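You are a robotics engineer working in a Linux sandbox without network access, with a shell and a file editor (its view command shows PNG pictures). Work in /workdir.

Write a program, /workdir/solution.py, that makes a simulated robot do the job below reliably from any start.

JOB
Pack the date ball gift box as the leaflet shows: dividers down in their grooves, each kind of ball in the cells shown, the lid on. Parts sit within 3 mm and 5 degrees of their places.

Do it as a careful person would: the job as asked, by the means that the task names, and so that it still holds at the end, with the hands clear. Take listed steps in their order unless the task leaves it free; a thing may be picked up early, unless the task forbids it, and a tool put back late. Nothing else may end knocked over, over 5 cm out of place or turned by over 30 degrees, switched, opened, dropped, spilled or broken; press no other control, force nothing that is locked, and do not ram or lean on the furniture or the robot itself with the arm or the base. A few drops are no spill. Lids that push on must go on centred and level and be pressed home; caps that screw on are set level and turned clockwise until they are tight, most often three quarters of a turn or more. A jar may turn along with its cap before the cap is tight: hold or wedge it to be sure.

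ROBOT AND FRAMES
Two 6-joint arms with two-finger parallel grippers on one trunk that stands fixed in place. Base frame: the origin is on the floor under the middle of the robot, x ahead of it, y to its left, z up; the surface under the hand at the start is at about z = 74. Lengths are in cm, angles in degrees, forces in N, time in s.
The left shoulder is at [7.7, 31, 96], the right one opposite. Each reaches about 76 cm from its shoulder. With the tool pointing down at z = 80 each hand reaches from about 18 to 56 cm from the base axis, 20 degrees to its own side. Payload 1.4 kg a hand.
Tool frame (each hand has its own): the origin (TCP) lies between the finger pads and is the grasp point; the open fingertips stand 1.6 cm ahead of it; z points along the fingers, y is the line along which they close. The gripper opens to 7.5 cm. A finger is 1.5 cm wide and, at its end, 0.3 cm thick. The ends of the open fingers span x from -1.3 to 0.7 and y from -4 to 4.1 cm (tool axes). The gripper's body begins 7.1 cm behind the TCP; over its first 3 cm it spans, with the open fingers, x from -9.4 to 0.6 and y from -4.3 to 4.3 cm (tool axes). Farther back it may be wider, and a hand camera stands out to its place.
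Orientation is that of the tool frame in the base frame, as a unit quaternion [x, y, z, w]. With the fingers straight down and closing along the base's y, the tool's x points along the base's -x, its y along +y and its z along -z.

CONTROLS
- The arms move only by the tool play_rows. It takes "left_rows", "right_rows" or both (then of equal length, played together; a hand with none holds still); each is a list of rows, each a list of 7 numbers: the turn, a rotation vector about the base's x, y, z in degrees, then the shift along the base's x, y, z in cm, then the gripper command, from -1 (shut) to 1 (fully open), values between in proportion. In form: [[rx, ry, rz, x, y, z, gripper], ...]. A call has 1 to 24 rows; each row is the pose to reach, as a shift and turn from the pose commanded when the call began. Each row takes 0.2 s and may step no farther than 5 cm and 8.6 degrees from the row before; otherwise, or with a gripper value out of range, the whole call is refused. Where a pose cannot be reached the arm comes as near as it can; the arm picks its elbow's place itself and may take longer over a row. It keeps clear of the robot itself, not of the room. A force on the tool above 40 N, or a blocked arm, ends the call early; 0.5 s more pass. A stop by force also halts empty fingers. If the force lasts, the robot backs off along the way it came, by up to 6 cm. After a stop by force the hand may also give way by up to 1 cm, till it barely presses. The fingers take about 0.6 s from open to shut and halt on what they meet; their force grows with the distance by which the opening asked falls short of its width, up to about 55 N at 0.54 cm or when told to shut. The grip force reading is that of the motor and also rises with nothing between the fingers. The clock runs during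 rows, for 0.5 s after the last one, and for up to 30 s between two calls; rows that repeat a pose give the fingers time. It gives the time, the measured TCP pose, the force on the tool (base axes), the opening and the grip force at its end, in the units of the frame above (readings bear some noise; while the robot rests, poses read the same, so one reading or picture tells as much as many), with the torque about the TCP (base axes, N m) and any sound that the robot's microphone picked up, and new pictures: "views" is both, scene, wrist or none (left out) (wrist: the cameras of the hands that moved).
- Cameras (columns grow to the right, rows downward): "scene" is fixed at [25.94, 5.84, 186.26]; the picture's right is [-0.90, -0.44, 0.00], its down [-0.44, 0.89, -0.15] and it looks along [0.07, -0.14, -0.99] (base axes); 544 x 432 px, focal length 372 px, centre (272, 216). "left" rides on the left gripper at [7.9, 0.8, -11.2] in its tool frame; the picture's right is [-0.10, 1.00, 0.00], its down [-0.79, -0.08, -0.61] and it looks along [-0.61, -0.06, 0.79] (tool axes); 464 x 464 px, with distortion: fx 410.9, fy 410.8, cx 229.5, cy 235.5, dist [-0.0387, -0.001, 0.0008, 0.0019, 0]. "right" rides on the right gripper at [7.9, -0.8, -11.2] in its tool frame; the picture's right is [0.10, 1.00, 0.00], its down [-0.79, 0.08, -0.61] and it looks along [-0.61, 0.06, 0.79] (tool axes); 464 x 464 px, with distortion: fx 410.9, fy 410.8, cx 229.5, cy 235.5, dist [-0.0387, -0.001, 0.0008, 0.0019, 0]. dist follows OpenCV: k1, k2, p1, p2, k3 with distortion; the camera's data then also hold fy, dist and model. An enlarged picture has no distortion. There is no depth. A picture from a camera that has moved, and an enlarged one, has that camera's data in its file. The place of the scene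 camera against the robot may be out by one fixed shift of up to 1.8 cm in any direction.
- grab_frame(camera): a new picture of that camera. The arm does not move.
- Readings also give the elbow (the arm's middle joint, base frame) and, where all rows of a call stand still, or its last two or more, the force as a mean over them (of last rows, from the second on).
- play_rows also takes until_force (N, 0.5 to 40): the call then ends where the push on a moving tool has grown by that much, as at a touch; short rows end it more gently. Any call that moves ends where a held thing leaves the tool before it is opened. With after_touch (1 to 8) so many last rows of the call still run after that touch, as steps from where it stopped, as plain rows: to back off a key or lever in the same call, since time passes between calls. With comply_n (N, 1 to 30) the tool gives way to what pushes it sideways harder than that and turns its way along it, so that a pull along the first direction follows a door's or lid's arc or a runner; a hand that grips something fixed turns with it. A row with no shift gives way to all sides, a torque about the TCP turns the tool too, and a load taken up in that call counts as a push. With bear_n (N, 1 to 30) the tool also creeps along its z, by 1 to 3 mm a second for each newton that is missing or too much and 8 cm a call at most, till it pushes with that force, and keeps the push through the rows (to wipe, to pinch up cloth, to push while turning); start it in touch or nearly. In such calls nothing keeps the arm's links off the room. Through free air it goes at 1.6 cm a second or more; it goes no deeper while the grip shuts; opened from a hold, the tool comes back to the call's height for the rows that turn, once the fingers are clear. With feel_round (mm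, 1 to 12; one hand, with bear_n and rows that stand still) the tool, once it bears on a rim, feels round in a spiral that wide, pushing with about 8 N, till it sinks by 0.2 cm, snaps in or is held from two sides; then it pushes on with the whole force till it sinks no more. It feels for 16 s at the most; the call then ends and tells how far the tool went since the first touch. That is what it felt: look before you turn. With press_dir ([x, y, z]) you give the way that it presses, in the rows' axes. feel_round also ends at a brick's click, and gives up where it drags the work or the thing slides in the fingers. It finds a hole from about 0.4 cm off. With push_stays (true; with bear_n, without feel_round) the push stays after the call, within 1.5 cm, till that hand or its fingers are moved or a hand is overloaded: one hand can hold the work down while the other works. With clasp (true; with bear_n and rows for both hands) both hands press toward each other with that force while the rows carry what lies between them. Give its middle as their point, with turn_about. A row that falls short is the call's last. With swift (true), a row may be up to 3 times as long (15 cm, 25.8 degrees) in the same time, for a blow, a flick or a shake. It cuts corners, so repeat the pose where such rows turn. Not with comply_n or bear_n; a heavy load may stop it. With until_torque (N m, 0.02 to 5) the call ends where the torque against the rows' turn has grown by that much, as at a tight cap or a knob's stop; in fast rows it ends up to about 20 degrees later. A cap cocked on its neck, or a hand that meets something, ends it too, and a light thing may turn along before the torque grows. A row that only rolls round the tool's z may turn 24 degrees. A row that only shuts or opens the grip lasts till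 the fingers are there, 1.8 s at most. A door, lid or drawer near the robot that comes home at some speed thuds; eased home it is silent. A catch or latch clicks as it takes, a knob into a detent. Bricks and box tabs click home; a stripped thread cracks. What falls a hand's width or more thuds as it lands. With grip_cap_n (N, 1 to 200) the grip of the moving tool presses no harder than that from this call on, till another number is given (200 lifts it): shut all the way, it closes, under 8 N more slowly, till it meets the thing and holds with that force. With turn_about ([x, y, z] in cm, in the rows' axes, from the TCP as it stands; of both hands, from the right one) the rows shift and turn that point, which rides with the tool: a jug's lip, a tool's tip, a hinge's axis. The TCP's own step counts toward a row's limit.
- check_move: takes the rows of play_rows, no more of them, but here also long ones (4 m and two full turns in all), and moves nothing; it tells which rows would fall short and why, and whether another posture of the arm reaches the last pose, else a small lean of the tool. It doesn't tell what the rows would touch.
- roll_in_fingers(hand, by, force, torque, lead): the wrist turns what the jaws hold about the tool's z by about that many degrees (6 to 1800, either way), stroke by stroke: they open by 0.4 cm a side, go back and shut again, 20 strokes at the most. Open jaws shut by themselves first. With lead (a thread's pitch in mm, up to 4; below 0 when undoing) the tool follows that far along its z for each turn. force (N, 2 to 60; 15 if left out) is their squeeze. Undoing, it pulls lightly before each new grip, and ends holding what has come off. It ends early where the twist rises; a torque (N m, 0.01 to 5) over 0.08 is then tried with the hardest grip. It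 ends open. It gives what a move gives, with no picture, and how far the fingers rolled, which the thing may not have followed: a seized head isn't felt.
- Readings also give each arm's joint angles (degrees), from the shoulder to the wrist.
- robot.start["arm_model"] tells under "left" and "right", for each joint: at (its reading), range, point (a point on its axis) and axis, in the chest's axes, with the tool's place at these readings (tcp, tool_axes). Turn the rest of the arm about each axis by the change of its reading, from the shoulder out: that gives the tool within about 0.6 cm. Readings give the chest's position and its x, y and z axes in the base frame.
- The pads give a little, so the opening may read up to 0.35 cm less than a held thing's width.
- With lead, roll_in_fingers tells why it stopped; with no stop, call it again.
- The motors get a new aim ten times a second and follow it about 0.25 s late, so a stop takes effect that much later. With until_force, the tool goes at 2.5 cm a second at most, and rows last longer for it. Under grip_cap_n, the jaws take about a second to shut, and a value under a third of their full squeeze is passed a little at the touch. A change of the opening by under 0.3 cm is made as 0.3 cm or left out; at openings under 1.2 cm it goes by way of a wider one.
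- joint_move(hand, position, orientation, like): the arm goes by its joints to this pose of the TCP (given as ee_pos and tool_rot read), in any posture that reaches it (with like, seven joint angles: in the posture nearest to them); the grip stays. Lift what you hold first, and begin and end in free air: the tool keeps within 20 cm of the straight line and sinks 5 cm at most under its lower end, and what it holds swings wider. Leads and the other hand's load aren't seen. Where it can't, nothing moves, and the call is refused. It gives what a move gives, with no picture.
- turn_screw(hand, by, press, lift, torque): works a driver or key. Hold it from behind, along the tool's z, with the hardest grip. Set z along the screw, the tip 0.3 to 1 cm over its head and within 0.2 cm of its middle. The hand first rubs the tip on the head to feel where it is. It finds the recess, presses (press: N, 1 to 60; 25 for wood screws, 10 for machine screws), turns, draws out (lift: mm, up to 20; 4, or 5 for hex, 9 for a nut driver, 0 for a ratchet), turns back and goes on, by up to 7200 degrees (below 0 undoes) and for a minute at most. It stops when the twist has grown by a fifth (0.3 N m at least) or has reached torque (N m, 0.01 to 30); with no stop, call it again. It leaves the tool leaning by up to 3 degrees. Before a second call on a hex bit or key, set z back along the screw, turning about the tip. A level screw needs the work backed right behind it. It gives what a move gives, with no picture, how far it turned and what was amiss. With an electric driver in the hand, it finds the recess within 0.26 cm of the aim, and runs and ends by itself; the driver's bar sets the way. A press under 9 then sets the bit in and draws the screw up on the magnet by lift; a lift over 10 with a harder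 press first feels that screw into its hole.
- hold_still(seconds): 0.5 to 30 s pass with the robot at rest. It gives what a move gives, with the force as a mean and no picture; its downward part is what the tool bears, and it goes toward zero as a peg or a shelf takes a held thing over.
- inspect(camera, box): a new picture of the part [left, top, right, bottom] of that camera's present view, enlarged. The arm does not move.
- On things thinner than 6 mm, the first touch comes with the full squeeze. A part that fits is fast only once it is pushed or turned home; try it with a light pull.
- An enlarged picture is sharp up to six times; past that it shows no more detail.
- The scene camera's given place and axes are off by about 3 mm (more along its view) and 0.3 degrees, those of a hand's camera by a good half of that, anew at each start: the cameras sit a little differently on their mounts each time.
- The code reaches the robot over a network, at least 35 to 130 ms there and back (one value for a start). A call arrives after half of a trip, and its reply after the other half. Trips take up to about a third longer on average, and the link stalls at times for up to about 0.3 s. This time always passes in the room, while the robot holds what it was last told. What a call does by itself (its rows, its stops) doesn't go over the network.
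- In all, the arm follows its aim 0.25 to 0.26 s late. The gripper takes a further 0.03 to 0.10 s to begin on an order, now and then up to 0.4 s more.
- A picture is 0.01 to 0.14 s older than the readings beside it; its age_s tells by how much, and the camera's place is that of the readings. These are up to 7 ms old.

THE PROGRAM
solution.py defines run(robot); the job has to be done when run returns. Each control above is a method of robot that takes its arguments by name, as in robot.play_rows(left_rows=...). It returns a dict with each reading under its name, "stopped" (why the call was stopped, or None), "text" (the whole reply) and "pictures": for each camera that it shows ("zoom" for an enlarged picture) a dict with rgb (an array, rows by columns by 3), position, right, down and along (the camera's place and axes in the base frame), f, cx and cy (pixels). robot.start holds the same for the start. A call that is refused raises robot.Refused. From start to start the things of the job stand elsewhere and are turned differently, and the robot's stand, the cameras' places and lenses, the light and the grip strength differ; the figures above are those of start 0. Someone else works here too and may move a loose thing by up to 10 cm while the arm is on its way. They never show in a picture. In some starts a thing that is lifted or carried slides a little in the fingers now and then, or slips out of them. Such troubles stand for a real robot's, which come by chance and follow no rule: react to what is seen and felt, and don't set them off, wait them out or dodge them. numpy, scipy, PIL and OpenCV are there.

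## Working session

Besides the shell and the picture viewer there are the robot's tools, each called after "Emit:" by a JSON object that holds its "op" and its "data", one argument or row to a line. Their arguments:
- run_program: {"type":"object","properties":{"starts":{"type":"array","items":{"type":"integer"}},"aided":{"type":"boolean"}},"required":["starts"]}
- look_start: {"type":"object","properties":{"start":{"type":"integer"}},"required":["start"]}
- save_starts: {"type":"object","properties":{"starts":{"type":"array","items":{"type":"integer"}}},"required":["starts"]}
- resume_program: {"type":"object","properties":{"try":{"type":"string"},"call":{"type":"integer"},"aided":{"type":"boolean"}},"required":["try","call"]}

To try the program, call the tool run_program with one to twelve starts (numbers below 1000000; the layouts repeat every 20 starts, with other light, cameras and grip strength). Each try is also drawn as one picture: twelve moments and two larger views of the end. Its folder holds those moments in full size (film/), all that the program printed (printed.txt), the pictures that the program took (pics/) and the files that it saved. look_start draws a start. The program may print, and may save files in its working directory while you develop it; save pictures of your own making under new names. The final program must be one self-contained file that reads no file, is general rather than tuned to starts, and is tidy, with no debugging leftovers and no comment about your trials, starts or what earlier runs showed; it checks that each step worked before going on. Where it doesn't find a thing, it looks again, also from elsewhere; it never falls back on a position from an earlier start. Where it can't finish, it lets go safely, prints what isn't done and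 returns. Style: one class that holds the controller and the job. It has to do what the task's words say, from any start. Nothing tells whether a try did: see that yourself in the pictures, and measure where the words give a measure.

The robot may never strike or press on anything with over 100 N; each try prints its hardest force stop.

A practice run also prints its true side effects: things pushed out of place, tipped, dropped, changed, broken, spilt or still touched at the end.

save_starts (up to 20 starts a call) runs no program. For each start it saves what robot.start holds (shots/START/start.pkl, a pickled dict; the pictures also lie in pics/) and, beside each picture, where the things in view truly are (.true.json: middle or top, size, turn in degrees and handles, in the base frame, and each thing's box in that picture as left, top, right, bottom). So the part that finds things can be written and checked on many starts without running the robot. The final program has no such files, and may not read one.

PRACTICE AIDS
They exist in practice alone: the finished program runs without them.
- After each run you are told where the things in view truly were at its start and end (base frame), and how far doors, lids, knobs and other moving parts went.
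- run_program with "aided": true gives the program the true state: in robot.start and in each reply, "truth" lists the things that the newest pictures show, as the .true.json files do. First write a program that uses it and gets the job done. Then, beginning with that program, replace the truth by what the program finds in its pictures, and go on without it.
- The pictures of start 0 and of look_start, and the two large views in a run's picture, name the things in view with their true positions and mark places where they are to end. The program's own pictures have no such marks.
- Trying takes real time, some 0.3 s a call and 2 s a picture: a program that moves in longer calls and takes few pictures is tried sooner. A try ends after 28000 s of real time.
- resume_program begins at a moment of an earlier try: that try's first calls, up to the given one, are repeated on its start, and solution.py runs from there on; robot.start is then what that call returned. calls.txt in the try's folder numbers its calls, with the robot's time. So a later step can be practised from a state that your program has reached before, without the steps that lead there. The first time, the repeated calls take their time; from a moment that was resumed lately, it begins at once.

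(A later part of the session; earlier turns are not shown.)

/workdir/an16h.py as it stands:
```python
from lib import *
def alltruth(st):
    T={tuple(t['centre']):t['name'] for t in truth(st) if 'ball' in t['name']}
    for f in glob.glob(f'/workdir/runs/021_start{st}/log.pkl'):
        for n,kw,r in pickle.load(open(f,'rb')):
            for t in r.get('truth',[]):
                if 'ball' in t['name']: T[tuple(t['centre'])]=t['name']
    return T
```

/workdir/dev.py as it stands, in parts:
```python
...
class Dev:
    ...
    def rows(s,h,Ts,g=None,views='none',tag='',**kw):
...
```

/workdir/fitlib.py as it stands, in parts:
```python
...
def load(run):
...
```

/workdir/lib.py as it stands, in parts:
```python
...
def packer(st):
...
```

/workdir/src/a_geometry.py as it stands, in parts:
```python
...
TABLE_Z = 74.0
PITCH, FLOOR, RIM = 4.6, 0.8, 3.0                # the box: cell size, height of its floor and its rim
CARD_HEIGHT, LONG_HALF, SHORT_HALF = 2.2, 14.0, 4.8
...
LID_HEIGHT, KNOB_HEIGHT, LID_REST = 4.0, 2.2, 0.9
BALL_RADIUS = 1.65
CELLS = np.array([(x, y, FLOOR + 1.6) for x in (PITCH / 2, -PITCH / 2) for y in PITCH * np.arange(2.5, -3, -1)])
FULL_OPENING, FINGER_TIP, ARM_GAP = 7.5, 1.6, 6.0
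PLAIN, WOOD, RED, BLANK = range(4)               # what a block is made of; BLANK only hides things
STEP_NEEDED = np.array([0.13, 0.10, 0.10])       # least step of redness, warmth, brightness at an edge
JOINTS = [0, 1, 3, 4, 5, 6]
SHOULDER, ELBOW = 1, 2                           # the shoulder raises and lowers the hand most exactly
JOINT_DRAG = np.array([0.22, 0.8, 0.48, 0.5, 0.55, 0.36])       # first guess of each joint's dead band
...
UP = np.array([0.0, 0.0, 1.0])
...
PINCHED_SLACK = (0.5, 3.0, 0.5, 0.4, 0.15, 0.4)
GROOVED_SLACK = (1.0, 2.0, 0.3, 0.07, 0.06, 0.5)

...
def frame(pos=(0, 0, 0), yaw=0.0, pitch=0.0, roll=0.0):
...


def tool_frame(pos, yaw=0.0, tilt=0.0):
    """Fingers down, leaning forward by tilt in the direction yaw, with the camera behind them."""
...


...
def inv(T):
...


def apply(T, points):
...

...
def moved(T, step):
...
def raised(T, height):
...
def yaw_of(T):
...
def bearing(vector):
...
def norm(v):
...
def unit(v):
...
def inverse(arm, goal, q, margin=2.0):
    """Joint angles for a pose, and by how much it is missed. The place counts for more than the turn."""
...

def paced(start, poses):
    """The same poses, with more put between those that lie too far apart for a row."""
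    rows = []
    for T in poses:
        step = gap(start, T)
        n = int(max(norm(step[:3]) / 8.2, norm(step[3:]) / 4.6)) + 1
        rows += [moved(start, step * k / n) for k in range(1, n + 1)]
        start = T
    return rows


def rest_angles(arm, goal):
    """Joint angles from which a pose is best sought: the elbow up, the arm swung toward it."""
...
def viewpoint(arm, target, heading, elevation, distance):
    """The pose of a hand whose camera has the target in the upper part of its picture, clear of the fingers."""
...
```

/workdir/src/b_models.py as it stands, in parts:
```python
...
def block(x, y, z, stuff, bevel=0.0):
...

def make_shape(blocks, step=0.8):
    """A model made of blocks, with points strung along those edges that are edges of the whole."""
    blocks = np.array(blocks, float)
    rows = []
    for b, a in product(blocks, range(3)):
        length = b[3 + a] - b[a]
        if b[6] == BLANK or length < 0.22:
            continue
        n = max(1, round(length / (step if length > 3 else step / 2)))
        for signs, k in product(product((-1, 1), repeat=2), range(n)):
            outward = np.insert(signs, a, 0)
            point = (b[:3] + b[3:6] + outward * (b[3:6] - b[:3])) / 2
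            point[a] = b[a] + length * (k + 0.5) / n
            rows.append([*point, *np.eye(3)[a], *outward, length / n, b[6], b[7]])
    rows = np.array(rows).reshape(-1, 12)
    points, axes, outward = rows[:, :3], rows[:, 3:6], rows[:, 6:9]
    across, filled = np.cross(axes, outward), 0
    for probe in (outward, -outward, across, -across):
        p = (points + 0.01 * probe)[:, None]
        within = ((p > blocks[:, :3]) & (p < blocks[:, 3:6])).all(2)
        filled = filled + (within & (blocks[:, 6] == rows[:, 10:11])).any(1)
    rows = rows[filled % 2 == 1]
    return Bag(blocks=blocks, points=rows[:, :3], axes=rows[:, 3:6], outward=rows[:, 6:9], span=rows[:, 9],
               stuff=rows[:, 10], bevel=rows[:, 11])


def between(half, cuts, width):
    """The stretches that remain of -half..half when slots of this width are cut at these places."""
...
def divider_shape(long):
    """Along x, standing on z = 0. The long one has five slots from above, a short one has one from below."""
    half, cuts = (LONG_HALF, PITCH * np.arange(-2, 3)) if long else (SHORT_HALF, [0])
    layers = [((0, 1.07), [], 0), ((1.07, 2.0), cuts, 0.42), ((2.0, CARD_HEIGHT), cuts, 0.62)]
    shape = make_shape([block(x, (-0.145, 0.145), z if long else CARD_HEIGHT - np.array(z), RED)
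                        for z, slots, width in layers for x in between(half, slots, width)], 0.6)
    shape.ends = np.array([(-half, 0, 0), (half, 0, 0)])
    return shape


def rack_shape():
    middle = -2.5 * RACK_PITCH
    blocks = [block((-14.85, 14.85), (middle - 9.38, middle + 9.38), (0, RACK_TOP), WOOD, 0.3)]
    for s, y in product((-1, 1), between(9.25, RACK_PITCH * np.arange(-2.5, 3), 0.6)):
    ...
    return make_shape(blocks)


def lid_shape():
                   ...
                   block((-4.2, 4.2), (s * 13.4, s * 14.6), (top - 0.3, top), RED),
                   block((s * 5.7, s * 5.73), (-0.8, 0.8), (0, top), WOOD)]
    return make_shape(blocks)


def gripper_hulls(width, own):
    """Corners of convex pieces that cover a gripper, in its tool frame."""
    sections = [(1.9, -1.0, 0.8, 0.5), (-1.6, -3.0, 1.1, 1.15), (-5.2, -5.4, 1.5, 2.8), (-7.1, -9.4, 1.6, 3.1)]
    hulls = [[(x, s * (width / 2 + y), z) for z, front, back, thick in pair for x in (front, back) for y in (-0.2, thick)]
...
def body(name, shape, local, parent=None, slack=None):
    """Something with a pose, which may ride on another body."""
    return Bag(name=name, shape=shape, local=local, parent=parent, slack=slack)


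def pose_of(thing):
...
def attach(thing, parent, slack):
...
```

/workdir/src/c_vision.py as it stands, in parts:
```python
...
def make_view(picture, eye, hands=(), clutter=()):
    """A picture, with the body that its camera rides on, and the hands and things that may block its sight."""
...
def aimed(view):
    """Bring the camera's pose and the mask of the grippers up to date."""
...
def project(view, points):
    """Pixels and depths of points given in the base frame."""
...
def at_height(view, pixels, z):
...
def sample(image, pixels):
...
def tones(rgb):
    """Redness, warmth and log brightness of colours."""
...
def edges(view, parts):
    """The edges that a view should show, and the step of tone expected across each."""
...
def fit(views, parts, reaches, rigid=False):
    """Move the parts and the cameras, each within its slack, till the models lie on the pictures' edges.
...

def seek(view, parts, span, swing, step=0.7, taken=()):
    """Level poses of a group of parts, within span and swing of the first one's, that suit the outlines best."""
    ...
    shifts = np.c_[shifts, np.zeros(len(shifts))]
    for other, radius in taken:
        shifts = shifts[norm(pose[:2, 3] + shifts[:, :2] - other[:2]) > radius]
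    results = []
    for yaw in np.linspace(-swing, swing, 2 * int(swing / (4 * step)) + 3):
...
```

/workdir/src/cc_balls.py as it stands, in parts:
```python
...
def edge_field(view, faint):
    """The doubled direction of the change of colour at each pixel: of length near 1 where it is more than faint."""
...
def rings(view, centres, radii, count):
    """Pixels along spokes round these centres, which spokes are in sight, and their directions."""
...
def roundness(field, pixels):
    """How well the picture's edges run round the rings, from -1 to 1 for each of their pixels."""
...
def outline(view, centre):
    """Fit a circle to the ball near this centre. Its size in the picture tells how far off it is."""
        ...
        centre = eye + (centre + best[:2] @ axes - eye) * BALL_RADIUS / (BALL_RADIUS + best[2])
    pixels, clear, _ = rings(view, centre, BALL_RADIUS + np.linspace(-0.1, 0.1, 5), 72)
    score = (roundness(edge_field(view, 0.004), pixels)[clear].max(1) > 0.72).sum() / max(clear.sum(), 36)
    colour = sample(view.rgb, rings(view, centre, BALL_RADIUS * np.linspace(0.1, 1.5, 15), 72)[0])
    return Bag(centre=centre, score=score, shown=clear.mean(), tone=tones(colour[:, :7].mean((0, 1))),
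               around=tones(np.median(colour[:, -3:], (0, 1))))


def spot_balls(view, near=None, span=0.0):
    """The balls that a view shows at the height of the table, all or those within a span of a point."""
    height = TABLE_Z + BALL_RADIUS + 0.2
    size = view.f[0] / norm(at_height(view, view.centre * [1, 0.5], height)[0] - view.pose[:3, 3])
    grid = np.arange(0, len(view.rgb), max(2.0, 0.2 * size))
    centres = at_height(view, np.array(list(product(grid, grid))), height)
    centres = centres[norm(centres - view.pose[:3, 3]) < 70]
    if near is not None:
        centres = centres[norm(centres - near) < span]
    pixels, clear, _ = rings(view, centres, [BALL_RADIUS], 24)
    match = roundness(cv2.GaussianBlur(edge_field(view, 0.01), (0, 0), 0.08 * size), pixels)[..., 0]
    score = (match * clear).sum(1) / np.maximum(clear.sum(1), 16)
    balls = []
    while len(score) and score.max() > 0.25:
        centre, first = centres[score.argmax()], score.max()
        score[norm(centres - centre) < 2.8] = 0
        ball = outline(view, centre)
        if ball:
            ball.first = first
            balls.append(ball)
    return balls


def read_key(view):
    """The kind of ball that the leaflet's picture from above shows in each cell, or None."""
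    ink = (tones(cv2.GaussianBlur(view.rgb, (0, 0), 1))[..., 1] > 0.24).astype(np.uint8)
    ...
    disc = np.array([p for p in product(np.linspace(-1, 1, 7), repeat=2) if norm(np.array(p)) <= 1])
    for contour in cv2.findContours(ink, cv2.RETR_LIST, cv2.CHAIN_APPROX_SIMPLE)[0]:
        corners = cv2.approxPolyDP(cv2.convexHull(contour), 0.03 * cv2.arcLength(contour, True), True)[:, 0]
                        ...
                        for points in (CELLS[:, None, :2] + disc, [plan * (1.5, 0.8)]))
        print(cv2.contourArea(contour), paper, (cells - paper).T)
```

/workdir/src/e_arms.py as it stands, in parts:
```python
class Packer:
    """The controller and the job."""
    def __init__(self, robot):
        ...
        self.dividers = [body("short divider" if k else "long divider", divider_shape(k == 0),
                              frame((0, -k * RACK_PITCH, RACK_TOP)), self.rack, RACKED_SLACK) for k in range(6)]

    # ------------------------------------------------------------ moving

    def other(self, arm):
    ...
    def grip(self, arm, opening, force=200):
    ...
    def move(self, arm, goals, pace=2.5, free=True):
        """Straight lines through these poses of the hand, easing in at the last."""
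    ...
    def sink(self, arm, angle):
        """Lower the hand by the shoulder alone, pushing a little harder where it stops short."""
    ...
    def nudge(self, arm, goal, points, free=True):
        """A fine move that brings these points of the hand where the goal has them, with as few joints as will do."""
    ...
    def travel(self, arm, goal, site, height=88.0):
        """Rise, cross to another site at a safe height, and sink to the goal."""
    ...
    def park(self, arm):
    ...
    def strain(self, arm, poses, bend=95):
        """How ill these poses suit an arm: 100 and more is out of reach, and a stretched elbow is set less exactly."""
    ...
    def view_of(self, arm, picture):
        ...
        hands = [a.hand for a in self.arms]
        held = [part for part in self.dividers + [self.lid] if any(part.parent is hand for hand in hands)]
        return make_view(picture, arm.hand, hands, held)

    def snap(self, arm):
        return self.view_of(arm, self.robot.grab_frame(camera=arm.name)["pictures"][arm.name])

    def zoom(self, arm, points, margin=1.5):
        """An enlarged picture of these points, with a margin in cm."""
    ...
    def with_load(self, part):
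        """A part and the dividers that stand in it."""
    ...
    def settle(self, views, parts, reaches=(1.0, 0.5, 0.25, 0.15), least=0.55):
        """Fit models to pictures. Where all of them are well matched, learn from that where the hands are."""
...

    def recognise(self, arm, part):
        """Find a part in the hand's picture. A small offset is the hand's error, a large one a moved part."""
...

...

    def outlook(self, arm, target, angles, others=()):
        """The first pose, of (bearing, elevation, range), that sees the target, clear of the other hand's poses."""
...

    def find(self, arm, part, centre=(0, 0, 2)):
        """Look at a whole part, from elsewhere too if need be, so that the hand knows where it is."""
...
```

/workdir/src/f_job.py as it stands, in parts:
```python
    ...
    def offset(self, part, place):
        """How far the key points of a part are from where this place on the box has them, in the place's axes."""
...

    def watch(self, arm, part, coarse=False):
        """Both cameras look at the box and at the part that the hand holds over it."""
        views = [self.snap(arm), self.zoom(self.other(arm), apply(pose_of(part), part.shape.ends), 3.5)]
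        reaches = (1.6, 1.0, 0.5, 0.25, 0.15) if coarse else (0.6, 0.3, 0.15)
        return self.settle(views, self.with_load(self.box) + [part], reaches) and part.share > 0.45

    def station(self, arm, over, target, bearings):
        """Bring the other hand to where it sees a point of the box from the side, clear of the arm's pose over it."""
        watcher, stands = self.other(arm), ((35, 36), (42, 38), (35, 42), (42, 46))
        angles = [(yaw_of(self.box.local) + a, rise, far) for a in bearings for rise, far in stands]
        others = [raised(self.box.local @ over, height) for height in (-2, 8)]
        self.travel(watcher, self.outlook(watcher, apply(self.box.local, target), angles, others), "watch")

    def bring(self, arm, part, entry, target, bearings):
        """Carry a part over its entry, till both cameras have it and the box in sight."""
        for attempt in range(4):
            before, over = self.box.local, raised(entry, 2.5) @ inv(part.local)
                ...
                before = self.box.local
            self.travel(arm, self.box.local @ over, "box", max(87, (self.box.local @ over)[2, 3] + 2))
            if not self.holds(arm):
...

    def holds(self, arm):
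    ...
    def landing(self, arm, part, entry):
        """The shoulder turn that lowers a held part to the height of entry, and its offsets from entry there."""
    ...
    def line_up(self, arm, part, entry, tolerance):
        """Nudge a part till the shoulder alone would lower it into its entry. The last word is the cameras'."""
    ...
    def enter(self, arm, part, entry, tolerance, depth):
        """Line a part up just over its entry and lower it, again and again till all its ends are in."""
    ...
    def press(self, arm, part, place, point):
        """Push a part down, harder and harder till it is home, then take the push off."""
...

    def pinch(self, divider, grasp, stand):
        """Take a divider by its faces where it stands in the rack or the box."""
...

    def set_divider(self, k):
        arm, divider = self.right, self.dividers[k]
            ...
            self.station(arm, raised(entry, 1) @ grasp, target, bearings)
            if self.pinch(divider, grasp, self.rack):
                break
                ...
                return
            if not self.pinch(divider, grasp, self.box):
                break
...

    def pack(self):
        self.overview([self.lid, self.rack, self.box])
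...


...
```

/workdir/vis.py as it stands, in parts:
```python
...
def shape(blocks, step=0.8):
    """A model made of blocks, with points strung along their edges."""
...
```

View /workdir/v/m.png

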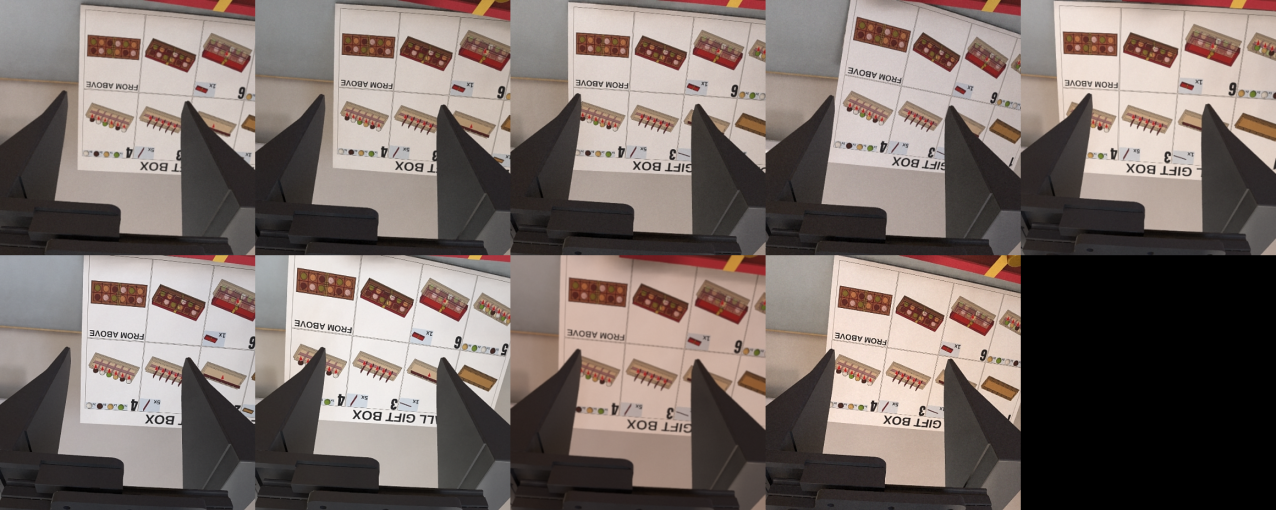

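```bash
cd /workdir && cat > an19.py <<'E'
from an16h import *
import lib
BALL_IN_HAND=np.array([-0.2,0,1.15])
def best(P,arm,p,tilts,hs=(0,3)):
    out=[]
    for t in tilts:
        T=tool_frame(p,bearing(p-arm.base),t)@frame(-BALL_IN_HAND)
        out.append(P.strain(arm,[raised(T,h) for h in hs],180))
    return np.array(out)
tilts=np.array([0,15,25,35,45])
def elbow(P,arm,p,t,hs=(0,4)):
    T=tool_frame(p,bearing(p-arm.base),t)@frame(-BALL_IN_HAND)
    r=[inverse(arm,raised(T,h),rest_angles(arm,T),4.0) for h in hs]
    return min(q[ELBOW] if m<0.3 else 0 for q,m in r)
for st in range(20):
    P=lib.packer(st)
    cells=apply(P.box.local,CELLS+[0,0,1.2])
    print(st,P.box.local[:2,3],'L35',*[f'{elbow(P,P.left,c,35):3.0f}' for c in cells],'| R35',*[f'{elbow(P,P.right,c,35):3.0f}' for c in cells[[0,1,6,7]]],'| R balls',*[f'{elbow(P,P.right,np.array(c),35):3.0f}' for c in alltruth(st)], '| Lmin0',f'{min(elbow(P,P.left,np.array(c),0) for c in alltruth(st)):.0f}', 'Lmin35',f'{min(elbow(P,P.left,np.array(c),35) for c in alltruth(st)):.0f}')
E
python3 an19.py
```

```text
0 [ 42.3 -14.3] L35 100  89  74  55   0   0 109  98  85  69  44   0 | R35 110 116 121 127 | R balls   0   0  63  42   0   0  86  68  85 | Lmin0 0 Lmin35 92
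1 [32.6 -3.3] L35 135 128 121 111 101  89 144 137 129 120 109  97 | R35 105 115 112 123 | R balls   0   0  91   0   0   0  66  33   0 | Lmin0 87 Lmin35 0
2 [38.   0.7] L35 129 123 117 109 100  89 139 133 127 119 110  99 | R35  82  95  92 104 | R balls   0   0   0   0   0   0   0   0   0 | Lmin0 59 Lmin35 116
3 [43.1 -8.7] L35 104  96  86  74  58  27 115 107  98  87  73  54 | R35  94 103 104 114 | R balls   0   0  26  14   0   0  68   0   0 | Lmin0 0 Lmin35 102
4 [41.4 -9.7] L35 109 100  89  76  58  18 119 110  99  87  71  49 | R35 102 110 113 121 | R balls   0   0  51   0   0   0   0   0  52 | Lmin0 0 Lmin35 95
5 [39.7 -4.9] L35 120 112 103  93  81  65 129 122 113 103  91  77 | R35  95 105 105 114 | R balls   0   0   0   0   0   0  56   0   0 | Lmin0 43 Lmin35 110
6 [40.5  5.2] L35 126 123 118 112 105  96 137 134 129 123 115 107 | R35  59  77  71  87 | R balls   0   0   0   0   0   0   0   0   0 | Lmin0 0 Lmin35 101
7 [37.7  1.3] L35 134 127 120 111 101  89 143 136 128 120 109  98 | R35  84  96  95 106 | R balls   0   0   0   0   0   0   0   0   0   0 | Lmin0 21 Lmin35 105
8 [32.2 -3.3] L35 134 128 121 112 102  91 143 137 129 121 111 100 | R35 104 116 111 122 | R balls   0   0   0   0   0   0  66   0   0 | Lmin0 78 Lmin35 0
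9 [34.  -9.5] L35 120 112 104  93  81  66 129 122 113 103  92  78 | R35 114 124 121 131 | R balls   0   0  44  51   0  39  86  74  61 | Lmin0 77 Lmin35 0
10 [ 32.2 -11.1] L35 126 117 106  93  78  58 133 123 112 100  85  67 | R35 124 132 133 140 | R balls   0  69  51   0   0  39  86  74  58 | Lmin0 84 Lmin35 0
11 [34.4 -5.8] L35 128 121 112 102  91  77 137 130 121 111 100  86 | R35 107 117 115 125 | R balls   0  38   0   0   0  28  56   0  44 | Lmin0 31 Lmin35 0
12 [33.1 -8.7] L35 127 118 109  97  84  68 135 126 117 106  93  78 | R35 116 125 124 133 | R balls   0  93  45   0  66  39  86   0  83 | Lmin0 84 Lmin35 0
13 [42.1 -1.3] L35 119 113 105  96  85  71 129 123 115 106  96  83 | R35  79  91  91 102 | R balls   0   0   0   0   0   0   0   0   0 | Lmin0 0 Lmin35 95
14 [37.6  0.5] L35 132 126 118 110  99  87 141 135 127 118 108  97 | R35  86  98  96 107 | R balls   0   0   0   0   0   0   0   0   0 | Lmin0 53 Lmin35 113
15 [ 34.6 -10.8] L35 120 111 101  89  74  54 129 120 109  97  83  66 | R35 118 126 126 134 | R balls  36   0  64   0  51  39  86  74  83  68 105  95 | Lmin0 74 Lmin35 0
16 [ 45.9 -14.5] L35  85  74  59  35   0   0  98  88  75  59  30   0 | R35  97 105 109 116 | R balls   0   0  71   0   0  46   0  23  71 | Lmin0 0 Lmin35 102
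17 [ 39.2 -11.5] L35 106  98  88  76  60  33 117 109  99  88  74  56 | R35 107 116 116 125 | R balls   0   0  49   0  34   0  41  23  82 | Lmin0 43 Lmin35 110
18 [ 36.7 -14.6] L35 109  99  87  72  51   0 118 108  96  82  65  37 | R35 121 128 129 137 | R balls  79  44  43  78  30   0 102  91  97 | Lmin0 75 Lmin35 0
19 [31.5  6.9] L35 153 148 141 133 124 114 161 155 148 140 131 120 | R35  80  94  90 102 | R balls   0   0   0   0   0   0   0   0   0   0  43   0 | Lmin0 73 Lmin35 0
```

```bash
cd /workdir && cat > an20.py <<'E'
from an16h import *
import lib
print([(pickle.load(open(f'shots/{s}/start.pkl','rb'))['left_ee_pos'],pickle.load(open(f'shots/{s}/start.pkl','rb'))['right_ee_pos']) for s in (0,3,9,15)])
P=lib.packer(0)
for arm,t in ((P.right,(38,-4)),(P.right,(38,10)),(P.right,(38,-18)),(P.right,(28,-4)),(P.right,(48,-4)),(P.right,(39,-36)),(P.right,(55,-4)),(P.left,(38,-4)),(P.left,(40,28)),(P.left,(30,28)),(P.left,(50,28)),(P.left,(40,45))):
    for e,d in ((62,52),(70,50),(62,46)):
        T=viewpoint(arm,np.array([*t,76.]),0,e,d); q,m=inverse(arm,T,rest_angles(arm,T),4)
        print(arm.name,t,e,d,T[:3,3].round(),round(m,1),q.round(),end=' | ')
    print()
E
python3 an20.py | sed 's/  */ /g' | cut -c1-250
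```

```text
[([27.11, 44.96, 99.41], [31.12, -11.87, 99.18]), ([31.16, 11.8, 96.07], [25.52, -9.46, 102.24]), ([34.53, 19.18, 96.04], [30.59, -13.31, 95.99]), ([29.72, 15.21, 101.79], [25.73, -9.26, 100.77])]
right (38, -4) 62 52 [ 23. -5. 112.] 16.8 [51. 0. 76. 84. 94. 51.] | right (38, -4) 70 50 [ 29. -5. 112.] 21.6 [41. 9. 68. 84. 87. 43.] | right (38, -4) 62 46 [ 26. -5. 106.] 6.9 [48. 9. 76. 84. 95. 48.] | 
right (38, 10) 62 52 [ 23. 9. 112.] 21.6 [63. 23. 49. 84. 95. 63.] | right (38, 10) 70 50 [ 29. 9. 112.] 27.0 [54. 29. 42. 84. 86. 57.] | right (38, 10) 62 46 [ 26. 9. 106.] 14.4 [60. 30. 49. 84. 95. 60.] | 
right (38, -18) 62 52 [ 23. -19. 112.] 18.8 [ 28. -20. 93. 84. 92. 28.] | right (38, -18) 70 50 [ 29. -19. 112.] 22.2 [21. -7. 84. 84. 88. 22.] | right (38, -18) 62 46 [ 26. -19. 106.] 5.4 [27. -9. 94. 84. 93. 26.] | 
right (28, -4) 62 52 [ 13. -5. 112.] 18.8 [ 68. -11. 87. 84. 94. 67.] | right (28, -4) 70 50 [ 19. -5. 112.] 20.5 [54. -4. 82. 84. 87. 55.] | right (28, -4) 62 46 [ 16. -5. 106.] 7.5 [64. -3. 89. 84. 95. 63.] | 
right (48, -4) 62 52 [ 33. -5. 112.] 17.7 [40. 14. 60. 84. 93. 40.] | right (48, -4) 70 50 [ 39. -5. 112.] 25.9 [33. 23. 49. 84. 88. 35.] | right (48, -4) 62 46 [ 36. -5. 106.] 10.0 [38. 23. 58. 84. 94. 38.] | 
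right (39, -36) 62 52 [ 24. -37. 112.] 19.0 [-18. -21. 94. 84. 89. -18.] | right (39, -36) 70 50 [ 30. -37. 112.] 22.5 [-13. -8. 84. 84. 91. -14.] | right (39, -36) 62 46 [ 27. -37. 106.] 5.3 [-16. -10. 95. 84. 88. -16.] | 
right (55, -4) 62 52 [ 40. -5. 112.] 20.9 [34. 25. 46. 84. 93. 34.] | right (55, -4) 70 50 [ 46. -5. 112.] 31.3 [29. 35. 33. 84. 88. 32.] | right (55, -4) 62 46 [ 43. -5. 106.] 14.7 [33. 34. 42. 84. 93. 32.] | 
left (38, -4) 62 52 [ 23. -3. 112.] 18.7 [59. 13. 62. 84. 94. 58.] | left (38, -4) 70 50 [ 29. -3. 112.] 23.9 [49. 20. 54. 84. 87. 52.] | left (38, -4) 62 46 [ 26. -3. 106.] 10.5 [56. 21. 61. 84. 95. 56.] | 
left (40, 28) 62 52 [ 25. 29. 112.] 19.1 [ 3. -21. 94. 84. 90. 2.] | left (40, 28) 70 50 [ 31. 29. 112.] 22.8 [ 2. -7. 84. 84. 90. 2.] | left (40, 28) 62 46 [ 28. 29. 106.] 5.2 [ 3. -10. 94. 84. 90. 3.] | 
left (30, 28) 62 52 [ 15. 29. 112.] 35.4 [ 17. -45. 104. 84. 101. 13.] | left (30, 28) 70 50 [ 21. 29. 112.] 32.1 [ -7. -29. 99. 84. 79. -6.] | left (30, 28) 62 46 [ 18. 29. 106.] 15.8 [ 5. -36. 112. 84. 90. 4.] | 
left (50, 28) 62 52 [ 35. 29. 112.] 15.2 [ 2. 1. 74. 84. 90. 2.] | left (50, 28) 70 50 [ 41. 29. 112.] 23.6 [ 1. 12. 63. 84. 90. 2.] | left (50, 28) 62 46 [ 38. 29. 106.] 5.4 [ 2. 11. 73. 84. 90. 2.] | 
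left (40, 45) 62 52 [ 25. 46. 112.] 16.9 [-36. -10. 85. 84. 87. -35.] | left (40, 45) 70 50 [ 31. 46. 112.] 21.7 [-28. 1. 76. 84. 92. -29.] | left (40, 45) 62 46 [ 28. 46. 106.] 5.3 [-33. 0. 85. 84. 87. -33.] | 
```

```bash
cd /workdir && cat > an20.py <<'E'
from an16h import *
import lib
P=lib.packer(0)
for arm,t in ((P.right,(38,-4)),(P.right,(38,10)),(P.right,(38,-18)),(P.right,(30,-4)),(P.right,(48,-4)),(P.right,(39,-36)),(P.right,(55,-4)),(P.left,(38,-4)),(P.left,(40,28)),(P.left,(30,28)),(P.left,(50,28)),(P.left,(40,45))):
    print(arm.name,t,end=' ')
    for e,d in ((55,46),(50,50),(50,46),(45,50),(55,42),(60,40)):
        T=viewpoint(arm,np.array([*t,76.]),0,e,d); q,m=inverse(arm,T,rest_angles(arm,T),4)
        print(T[[0,2],3].round(),round(m,1),end=' | ')
    print()
E
python3 an20.py | sed 's/  */ /g' | cut -c1-250
```

```text
right (38, -4) [ 22. 105.] 0.3 | [ 17. 106.] 3.5 | [ 20. 103.] 0.0 | [ 15. 104.] 0.7 | [ 24. 101.] 0.0 | [ 28. 101.] 0.0 | 
right (38, 10) [ 22. 105.] 8.3 | [ 17. 106.] 9.3 | [ 20. 103.] 4.5 | [ 15. 104.] 6.1 | [ 24. 101.] 4.1 | [ 28. 101.] 6.5 | 
right (38, -18) [ 22. 105.] 0.0 | [ 17. 106.] 5.6 | [ 20. 103.] 0.0 | [ 15. 104.] 4.9 | [ 24. 101.] 0.0 | [ 28. 101.] 0.0 | 
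right (30, -4) [ 14. 105.] 3.0 | [ 9. 106.] 8.8 | [ 12. 103.] 0.9 | [ 7. 104.] 7.6 | [ 16. 101.] 0.0 | [ 20. 101.] 0.0 | 
right (48, -4) [ 32. 105.] 0.9 | [ 27. 106.] 0.0 | [ 30. 103.] 0.0 | [ 25. 104.] 0.0 | [ 34. 101.] 0.0 | [ 38. 101.] 0.9 | 
right (39, -36) [ 23. 105.] 0.0 | [ 18. 106.] 4.8 | [ 21. 103.] 0.0 | [ 16. 104.] 3.7 | [ 25. 101.] 0.0 | [ 29. 101.] 0.0 | 
right (55, -4) [ 39. 105.] 4.1 | [ 34. 106.] 0.7 | [ 37. 103.] 0.0 | [ 32. 104.] 0.0 | [ 41. 101.] 1.0 | [ 45. 101.] 7.1 | 
left (38, -4) [ 22. 105.] 4.2 | [ 17. 106.] 5.9 | [ 20. 103.] 0.3 | [ 14. 104.] 2.9 | [ 24. 101.] 0.0 | [ 28. 101.] 1.4 | 
left (40, 28) [ 24. 105.] 0.0 | [ 19. 106.] 3.5 | [ 22. 103.] 0.0 | [ 16. 104.] 0.4 | [ 26. 101.] 0.0 | [ 30. 101.] 0.0 | 
left (30, 28) [ 14. 105.] 16.1 | [ 9. 106.] 38.7 | [ 12. 103.] 16.6 | [ 6. 104.] 35.8 | [ 16. 101.] 0.0 | [ 20. 101.] 0.0 | 
left (50, 28) [ 34. 105.] 0.0 | [ 29. 106.] 0.0 | [ 32. 103.] 0.0 | [ 26. 104.] 0.0 | [ 36. 101.] 0.0 | [ 40. 101.] 0.0 | 
left (40, 45) [ 24. 105.] 0.0 | [ 19. 106.] 2.1 | [ 22. 103.] 0.0 | [ 16. 104.] 0.0 | [ 26. 101.] 0.0 | [ 30. 101.] 0.0 | 
```

```bash
cd /workdir && python3 - <<'E'
def sub(p,old,new):
    s=open(p).read(); assert s.count(old)==1,(p,old,s.count(old)); open(p,'w').write(s.replace(old,new))
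def cut(p,a,b,new):
    s=open(p).read(); i=s.index(a); j=s.index(b,i) if b else len(s); open(p,'w').write(s[:i]+new+s[j:])
A,B,C,CC,E_,F=['src/'+n for n in ('a_geometry.py','b_models.py','c_vision.py','cc_balls.py','e_arms.py','f_job.py')]
sub(A,"JOINTS = [0, 1, 3, 4, 5, 6]\n",'''KINDS = ["coconut", "plain date", "sesame", "pistachio"]
BALL_TONES = np.array([(0, 0, 0.5), (0.17, 0.27, -0.6), (0.07, 0.2, 0.2), (-0.02, 0.29, -0.15)])      # against grey
PRINTED_TONES = np.array([(0.1, 0.12, -0.3), (0.32, 0.35, -1.3), (0.2, 0.37, -0.6), (0.08, 0.39, -0.9)])  # against paper
BALL_IN_HAND, KNOB_IN_HAND = np.array([-0.2, 0, 1.15]), np.array([-0.3, 0, 0.7])
JOINTS = [0, 1, 3, 4, 5, 6]
''')
sub(A,"GROOVED_SLACK =","KNOB_SLACK = (1.5, 1.5, 2.0, 0.3, 0.3, 0.3)\nGROOVED_SLACK =")
sub(A,"def paced(",'''def holding(point, in_hand, yaw, tilt):
    """The tool's pose when this point of the hand is at that point."""
    return tool_frame(point, yaw, tilt) @ frame(-in_hand)


def paced(''')
sub(B,'''                   block((s * 5.7, s * 5.73), (-0.8, 0.8), (0, top), WOOD)]
    return make_shape(blocks)
''','''                   block((s * 5.7, s * 5.73), (-0.8, 0.8), (0, top), WOOD)]
    return make_shape(blocks, product((-5.4, 5.4), (-14.6, 14.6), [0]))


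def ball_shape():
    return make_shape([block((-r, r), (-r, r), (-h, h), BLANK) for r, h in ((1.7, 0.6), (1.2, 1.6))], [(0, 0, 0)])
''')
sub(B,'''def make_shape(blocks, step=0.8):
    """A model made of blocks, with points strung along those edges that are edges of the whole."""''','''def make_shape(blocks, ends=(), step=0.8):
    """A model made of blocks, with points strung along its edges. The ends are the points by which it is lined up."""''')
sub(B,"               stuff=rows[:, 10], bevel=rows[:, 11])","               stuff=rows[:, 10], bevel=rows[:, 11], ends=np.array(list(ends), float))")
cut(B,"    shape = make_shape([block(x, (-0.145","def rack_shape",'''    blocks = [block(x, (-0.145, 0.145), z if long else CARD_HEIGHT - np.array(z), RED)
              for z, slots, width in layers for x in between(half, slots, width)]
    return make_shape(blocks, [(-half, 0, 0), (half, 0, 0)], 0.6)


''')
sub(B,"parent=parent, slack=slack)","parent=parent, slack=slack, seen=False, kind=None)")
cut(CC,"    pixels, clear, _ = rings(view, centre, BALL_RADIUS + np.linspace(-0.1","def spot_balls",'''    pixels, clear, _ = rings(view, centre, BALL_RADIUS + np.linspace(-0.1, 0.1, 5), 72)
    if (roundness(edge_field(view, 0.004), pixels)[clear].max(1) > 0.72).sum() < 0.7 * max(clear.sum(), 36):
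        return None
    return centre


def nearest_kind(tone, samples):
    """The kind whose sample this tone is most like, and how unlike it is."""
    unlike = norm((tone - samples) * (1.6, 1, 0.2))
    return int(unlike.argmin()), unlike.min()


def kind_of(view, centre):
    """Which kind a ball is, by its colour against the grey around it."""
    colour = sample(view.rgb, rings(view, centre, BALL_RADIUS * np.linspace(0.1, 1.6, 16), 72)[0])
    around = tones(colour[:, -4:].reshape(-1, 3))
    grey = np.median(around[around[:, 1] <= np.median(around[:, 1])], 0)
    return nearest_kind(tones(colour[:, :7].mean((0, 1))) - [*grey[:2], np.median(tones(view.rgb[:160])[..., 2])], BALL_TONES)[0]


def pinpoint(guess, spread, sightings):
    """A ball's centre from a guess and from (camera, centre) pairs. These tell the direction better than the range."""
    weight = np.diag(1 / np.array(spread) ** 2)
    moment = weight @ guess
    for eye, centre in sightings:
        along = np.outer(*[unit(centre - eye)] * 2)
        more = (np.eye(3) - along) / (0.005 * norm(centre - eye)) ** 2 + along / (0.025 * norm(centre - eye)) ** 2
        weight, moment = weight + more, moment + more @ centre
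    return np.linalg.solve(weight, moment)


''')
cut(CC,"    balls = []\n    while len(score)","def read_key",'''    balls = []
    while len(score) and score.max() > 0.4:
        balls.append(outline(view, centres[score.argmax()]))
        score[norm(centres - centres[score.argmax()]) < 2.8] = 0
    return [centre for centre in balls if centre is not None]


''')
sub(CC,'''"""The balls that a view shows at the height of the table, all or those within a span of a point."""
    height = TABLE_Z + BALL_RADIUS + 0.2
''','''"""The centres of the balls that lie about in a view, all or those within a span of a point."""
    height = BALL_Z if near is None else near[2]
''')
sub(A,"BALL_RADIUS = 1.65\n","BALL_RADIUS, BALL_Z = 1.65, TABLE_Z + 1.85       # a ball lies on the table or on the thin tray\n")
sub(CC,"    for contour in cv2.findContours(","    least, key = 0.07, None\n    for contour in cv2.findContours(")
sub(CC,"        print(cv2.contourArea(contour), paper, (cells - paper).T)\n",'''        kinds, unlike = zip(*(nearest_kind(tone, PRINTED_TONES) for tone in cells - paper))
        if max(unlike) < least:
            least, key = max(unlike), list(kinds)
    return key
''')
sub(E_,'''RACKED_SLACK) for k in range(6)]
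''','''RACKED_SLACK) for k in range(6)]
        self.balls, self.vacated, self.key = [], [], None
''')
cut(E_,"        held = [part for part in self.dividers + [self.lid]","    def snap(",'''        held = [part for part in self.dividers + [self.lid] if any(part.parent is hand for hand in hands)]
        return make_view(picture, arm.hand, hands, held + [ball for ball in self.balls if ball.parent is not None])

''')
cut(E_,"    def recognise(","    def outlook(",'''    def recognise(self, arm, part, afar=False):
        """Find a part in the hand's picture. From close by a small offset is the hand's error, a large one a moved part."""
        view, parts, expected = self.snap(arm), self.with_load(part), part.local
        hand, doubt = arm.hand.local, 0 if afar else 2.0 if arm.site in arm.biases else 6.0
        for span, turn_by, step in [(20, 30, 1.0)] if afar else [(5, 6, 0.7), (13, 35, 1.0)]:
            share, relative = 0, None
            for _, pose in seek(aimed(view), parts, span, turn_by, step):
                part.local = pose
                fit([view], parts, (1.6, 1.0, 0.5, 0.25), rigid=True)
                if view.share > share and view.found > 40:
                    share, relative = view.share, inv(arm.hand.local) @ part.local
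                part.local, arm.hand.local = expected, hand
            if share > 0.6:
                level = np.r_[np.degrees(np.cross((hand @ relative)[:3, 2], UP)), 0, 0, 0]
                seen = moved(hand, level) @ relative
                if norm(seen[:2, 3] - expected[:2, 3]) > doubt or abs(yaw_of(seen) - yaw_of(expected)) > 1 + 1.5 * doubt:
                    part.local = frame((*seen[:2, 3], expected[2, 3]), yaw_of(seen))
                arm.hand.local = part.local @ inv(relative)
                if self.settle([view], parts, (0.3, 0.15)):
                    part.seen = True
                    return True
                part.local, arm.hand.local = expected, hand
        return False

''')
cut(E_,"    def find(",None,'''    def face(self, arm, target, site, elevation, distance):
        """Turn the hand's camera on a target, from straight behind it if the arm reaches that."""
        radial = bearing(target - arm.base)
        angles = [(share * radial, elevation - less, distance - less / 4) for less in (0, 8, 16) for share in (0, 0.5, 1)]
        self.travel(arm, self.outlook(arm, target, angles), site)

    def find(self, arm, part, centre=(0, 0, 2)):
        """Look at a whole part from close by, so that the hand knows where it is. If need be, search from afar first."""
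        for shift in [None] * part.seen + [(0, 0, 0), (0, -13, 0), (0, 13, 0), (-8, 0, 0), (8, 0, 0)]:
            if shift:
                guess, part.local = part.local, frame(shift) @ part.local
                self.face(arm, apply(part.local, centre), "afar", 50, 46)
                if not self.recognise(arm, part, True):
                    part.local = guess
                    continue
            self.face(arm, apply(part.local, centre), part.name, 60, 35)
            if self.recognise(arm, part):
                return
        raise RuntimeError(f"the {part.name} was not found")
''')
sub(C,"def seek(view, parts, span, swing, step=0.7, taken=()):","def seek(view, parts, span, swing, step):")
sub(C,'''    for other, radius in taken:
        shifts = shifts[norm(pose[:2, 3] + shifts[:, :2] - other[:2]) > radius]
''','')
cut(F,"    def watch(","    def station(",'''    def watch(self, arm, part, coarse=False):
        """Both cameras look at the box and at the part that the hand holds over it."""
        is_ball, ends = part.kind is not None, apply(pose_of(part), part.shape.ends)
        views = [self.snap(arm), self.zoom(self.other(arm), ends, 9 if is_ball else 3.5)]
        reaches = (1.6, 1.0, 0.5, 0.25, 0.15) if coarse else (0.6, 0.3, 0.15)
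        if not is_ball:
            return self.settle(views, self.with_load(self.box) + [part], reaches) and part.share > 0.45
        if not self.settle(views, self.with_load(self.box), reaches):
            return False
        centre = pose_of(part)[:3, 3]
        sightings = [(view.pose[:3, 3], outline(view, centre)) for view in views]
        centre = pinpoint(centre, (0.3, 0.3, 0.3), [sighting for sighting in sightings if sighting[1] is not None])
        part.local[:3, 3] = apply(inv(arm.hand.local), centre)
        return sightings[0][1] is not None

''')
sub(F,"max(87, (self.box.local @ over)[2, 3] + 2))","(self.box.local @ over)[2, 3] + 1.5)")
cut(F,"    def pinch(","    def set_divider(",'''    def pinch(self, arm, part, grasp, opening, parts):
        """Close the fingers on a part, steering by the parts that the camera sees there."""
        arm.opening = opening
        for height in (3.5, 0):
            self.move(arm, [raised(pose_of(part) @ grasp, height)])
            if not self.settle([self.snap(arm)], parts, least=0.45) or part.share < 0.5:
                break
        else:
            self.grip(arm, 0)
            if self.holds(arm):
                return True
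            self.grip(arm, opening)
        self.move(arm, [raised(arm.hand.local, 4)])
        return False

    def take_divider(self, divider, grasp):
        """Take a divider by its faces where it stands in the rack or the box. They turn it into line with the pads."""
        if not self.pinch(self.right, divider, grasp, 2.2, self.with_load(divider.parent)):
            return False
        attach(divider, self.right.hand, PINCHED_SLACK)
        held = inv(divider.local)
        divider.local = inv(tool_frame(held[:3, 3] * [1, 0, 1], 0, np.degrees(np.arctan2(held[0, 2], -held[2, 2]))))
        return True

''')
sub(F,"self.pinch(divider, grasp, self.rack)","self.take_divider(divider, grasp)")
sub(F,"self.pinch(divider, grasp, self.box)","self.take_divider(divider, grasp)")
cut(F,"    def pack(",None,'')
open('src/g_balls.py','w').write('''    # ------------------------------------------------------------ balls

    def read_leaflet(self):
        """The leaflet stands behind the lid; its picture from above is low on the right."""
        for spot in ((14, -13, 9), (14, -4, 10), (14, -22, 10), (16, -13, 16), (14, 8, 10)):
            self.face(self.right, self.lid.local[:3, 3] + spot, "leaflet", 30, 38)
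            self.key = read_key(self.snap(self.right))
            if self.key:
                return
        raise RuntimeError("the leaflet could not be read")

    def room_at(self, point):
        """How far a point on the table is from the box and from the lid."""
        return min((np.abs(apply(inv(part.local), point)[:2]) - (6, 15.2)).max() for part in (self.box, self.lid))

    def loose(self):
        return [ball for ball in self.balls if ball.parent is None]

    def survey(self):
        """Map the balls that lie about, looking to the left of the box and then all round till none is missing."""
        self.balls = [ball for ball in self.balls if ball.parent is not None]
        for spot in ((-4, 33), (8, 33), (-10, 33), (0, 45), (0, 20), (-12, 12), (-12, -8), (8, 12)):
            self.face(self.left, np.r_[self.box.local[:2, 3] + spot, BALL_Z], "survey", 60, 40)
            view = self.snap(self.left)
            for seen in spot_balls(view):
                centre = at_height(view, project(view, seen)[0], BALL_Z)[0]
                if self.room_at(centre) > 0 and all(norm(centre - b.local[:3, 3]) > 2.8 for b in self.loose()):
                    self.balls.append(body("ball", ball_shape(), frame(centre)))
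                    self.balls[-1].kind = kind_of(view, seen)
            if len(self.balls) >= len(CELLS):
                return

    def best_tilt(self, arm, points):
        """The cost and the tilt at which an arm best holds a ball at all of these points."""
        options = []
        for tilt in range(0, 36, 7):
            poses = [raised(holding(p, BALL_IN_HAND, bearing(p - arm.base), tilt), 2) for p in points]
            options.append((self.strain(arm, poses, 85) + 0.4 * tilt, tilt))
        return min(options)

    def free_heading(self, arm, ball):
        """The heading nearest to the arm's own at which both fingers have room beside a ball."""
        centre, options = ball.local[:3, 3], []
        for turn_by in range(-90, 91, 15):
            heading = bearing(centre - arm.base) + turn_by
            fingers = apply(frame(centre, heading), [(0, 2.6, 0), (0, -2.6, 0)])
            gaps = [norm(fingers - b.local[:3, 3]).min() - BALL_RADIUS for b in self.loose() if b is not ball]
            options.append((abs(turn_by) - 100 * min([1.0, *gaps, *map(self.room_at, fingers)]), heading))
        return min(options)[1]

    def take_ball(self, arm, ball, tilt):
        """Close in on a ball, looking at it anew at each stop, and lift it with a light grip."""
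        heading, sightings, arm.opening = self.free_heading(arm, ball), [], 4.8
        for back in (8, 3.5, 0, 0, 0):
            goal = holding(ball.local[:3, 3], BALL_IN_HAND, heading, tilt) @ frame((0, 0, -back))
            if not sightings:
                self.travel(arm, goal, "balls", 85)
            elif len(sightings) < 3:
                self.move(arm, [goal])
            elif (np.abs(apply(inv(arm.hand.local), ball.local[:3, 3]) - BALL_IN_HAND) > 0.22).any():
                self.nudge(arm, goal, BALL_IN_HAND[None], False)
            else:
                break
            view = self.snap(arm)
            seen = spot_balls(view, ball.local[:3, 3], 1.5 if sightings else 3.2)
            if not seen or (not sightings and kind_of(view, seen[0]) != ball.kind):
                self.move(arm, [raised(arm.hand.local, 4)])
                return False
            sightings.append((view.pose[:3, 3], seen[0]))
            ball.local[:3, 3] = pinpoint(np.r_[seen[0][:2], BALL_Z], (9, 9, 0.5), sightings)
        self.grip(arm, 0, BALL_GRIP)
        if arm.hand.width < 2.8:
            self.grip(arm, 4.8)
            self.move(arm, [raised(arm.hand.local, 4)])
            return False
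        self.vacated.append(ball.local[:3, 3].copy())
        in_hand = apply(inv(arm.hand.local), ball.local[:3, 3]) * [1, 0, 1]
        ball.parent, ball.local = arm.hand, inv(holding((0, 0, 0), in_hand, 0, tilt))
        self.move(arm, [raised(arm.hand.local, 4)])
        return True

    def let_go(self, arm, part, parent, slack=None):
        self.grip(arm, arm.hand.width + 0.8)
        attach(part, parent, slack)
        self.move(arm, [raised(arm.hand.local, 5)])

    def place_ball(self, arm, ball, tilt, cell):
        """Carry a ball over its cell and let it go with the fingertips just clear of the dividers."""
        side = 1 if arm is self.left else -1
        bearings = side * np.array([70, 55, 40])
        heading = bearing(apply(self.box.local, CELLS[cell]) - arm.base) - yaw_of(self.box.local)
        grasp = holding((0, 0, 0), BALL_IN_HAND, 0, tilt)
        entry = frame((*CELLS[cell, :2], RIM + 0.15 - apply(grasp, (0.55, 0, FINGER_TIP))[2]), heading)
        self.station(arm, entry @ grasp, entry[:3, 3], bearings)
        if not self.take_ball(arm, ball, tilt):
            return False
        for _ in range(3):
            if not self.bring(arm, ball, entry, entry[:3, 3], bearings):
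                raise RuntimeError("a ball was lost on the way")
            if self.line_up(arm, ball, entry, np.array([0.08, 0.08, 1])):
                break
        else:
            raise RuntimeError("a ball could not be brought over its cell")
        self.sink(arm, self.landing(arm, ball, entry)[0])
        self.watch(arm, ball)
        self.offset(ball, entry)
        self.let_go(arm, ball, self.box)
        ball.local = frame(CELLS[cell])
        view = self.snap(arm)
        self.settle([view], self.with_load(self.box))
        seen = outline(view, pose_of(ball)[:3, 3])
        if seen is not None:
            print("rests", apply(inv(pose_of(ball)), at_height(view, project(view, seen)[0], TABLE_Z + CELLS[0, 2])[0]))
        return True

    def relay(self, kind):
        """The left hand lays a ball on a vacated spot that the right hand reaches."""
        raise RuntimeError("relay")

    def fill_row(self, cells):
        while cells:
            options = [(*self.best_tilt(arm, [ball.local[:3, 3], apply(self.box.local, CELLS[cell] + UP)]), arm, ball, cell)
                       for cell in cells for ball in self.loose() if ball.kind == self.key[cell] for arm in self.arms]
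            cost, tilt, arm, ball, cell = min(options, key=lambda o: o[0] + 0.3 * norm(o[3].local[:3, 3] - self.right.base))
            if cost > 45:
                self.relay(self.key[cell])
            elif self.place_ball(arm, ball, tilt, cell):
                cells.remove(cell)
            else:
                self.survey()

    # ------------------------------------------------------------ the lid, and the whole job

    def close_lid(self):
        lid, place, entry = self.lid, frame((0, 0, FLOOR)), frame((0, 0, RIM))
        knob, options = np.array([0, 0, LID_HEIGHT + KNOB_HEIGHT - 0.55]), []
        for arm, tilt in product(self.arms, range(0, 36, 7)):
            grasp = holding(knob, KNOB_IN_HAND, bearing(self.box.local[:3, 3] - arm.base) - yaw_of(self.box.local), tilt)
            costs = [self.strain(arm, [raised(T @ grasp, h) for h in (0, 5)], bend)
                     for T, bend in ((lid.local, 55), (self.box.local @ entry, 95))]
            options.append((sum(costs) + 0.5 * tilt, arm, grasp))
        _, arm, grasp = min(options, key=lambda option: option[0])
        bearings, target = (1 if arm is self.left else -1) * np.array([45, 60, 30]), np.array([0, 0, RIM])
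        self.park(self.other(arm))
        for _ in range(4):
            self.find(arm, lid, (0, 0, LID_HEIGHT))
            self.station(arm, entry @ grasp, target, bearings)
            if self.pinch(arm, lid, grasp, 4.4, [lid]):
                break
        else:
            raise RuntimeError("the lid could not be taken")
        attach(lid, arm.hand, KNOB_SLACK)
        self.move(arm, [raised(arm.hand.local, 5)])
        for _ in range(4):
            if not self.bring(arm, lid, entry, target, bearings):
                raise RuntimeError("the lid was lost on the way")
            if self.enter(arm, lid, entry, (0.08, 0.07, 0.2), 0.6):
                break
        else:
            raise RuntimeError("the lid did not go over the rim")
        self.press(arm, lid, place, (0, 0, 0))
        self.let_go(arm, lid, self.box, KNOB_SLACK)

    def prepare(self):
        self.park(self.left)
        self.find(self.right, self.box)
        self.lid.local[:2, 3] = self.box.local[:2, 3] + (16, 0)
        self.rack.local[:2, 3] = self.box.local[:2, 3] + (0, -22)
        self.find(self.right, self.lid, (0, 0, LID_HEIGHT))
        self.read_leaflet()
        self.park(self.right)
        self.find(self.left, self.box)
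        self.survey()

    def pack(self):
        self.prepare()
        for k in range(6):
            self.set_divider(k)
        self.fill_row([0, 1, 2, 3, 4, 5])
        self.fill_row([6, 7, 8, 9, 10, 11])
        self.close_lid()
        for arm in self.arms:
            self.park(arm)


def run(robot):
    Packer(robot).pack()
''')
sub(A,"BALL_IN_HAND, KNOB","BALL_GRIP = 3.0\nBALL_IN_HAND, KNOB")
E
cat > an16.py <<'E'
from an16h import *
import collections
c=collections.Counter()
for st in (0,2,4,5,7,9,10,13,19):
    T=alltruth(st); C=np.array(list(T)); names=list(T.values())
    for f in sorted(glob.glob(f'runs/021_start{st}/view_tray*')):
        v=pickle.load(open(f,'rb')); v.rgb=v.rgb.astype(np.float32)
        for b in spot_balls(v):
            g=at_height(v,project(v,b)[0],75.9)[0]; D=norm(C-g); i=D.argmin()
            c[(names[i] if D[i]<2.5 else 'none',KINDS[kind_of(v,b)])]+=1
    for f in sorted(glob.glob(f'runs/021_start{st}/view_leaflet*')):
        v=pickle.load(open(f,'rb')); v.rgb=v.rgb.astype(np.float32); print(read_key(v))
print(c)
E
python3 an16.py
```

```text
[0, 1, 2, 3, 0, 1, 2, 3, 0, 1, 2, 3]
[0, 1, 2, 3, 0, 1, 2, 3, 0, 1, 2, 3]
[0, 1, 2, 3, 0, 1, 2, 3, 0, 1, 2, 3]
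[0, 1, 2, 3, 0, 1, 2, 3, 0, 1, 2, 3]
[0, 1, 2, 3, 0, 1, 2, 3, 0, 1, 2, 3]
[0, 1, 2, 3, 0, 1, 2, 3, 0, 1, 2, 3]
[0, 1, 2, 3, 0, 1, 2, 3, 0, 1, 2, 3]
[0, 1, 2, 3, 0, 1, 2, 3, 0, 1, 2, 3]
[0, 1, 2, 3, 0, 1, 2, 3, 0, 1, 2, 3]
Counter({('coconut ball', 'coconut'): 65, ('plain date ball', 'plain date'): 50, ('pistachio ball', 'pistachio'): 40, ('sesame ball', 'sesame'): 31, ('none', 'plain date'): 24, ('none', 'pistachio'): 20, ('none', 'sesame'): 16, ('none', 'coconut'): 5})
```

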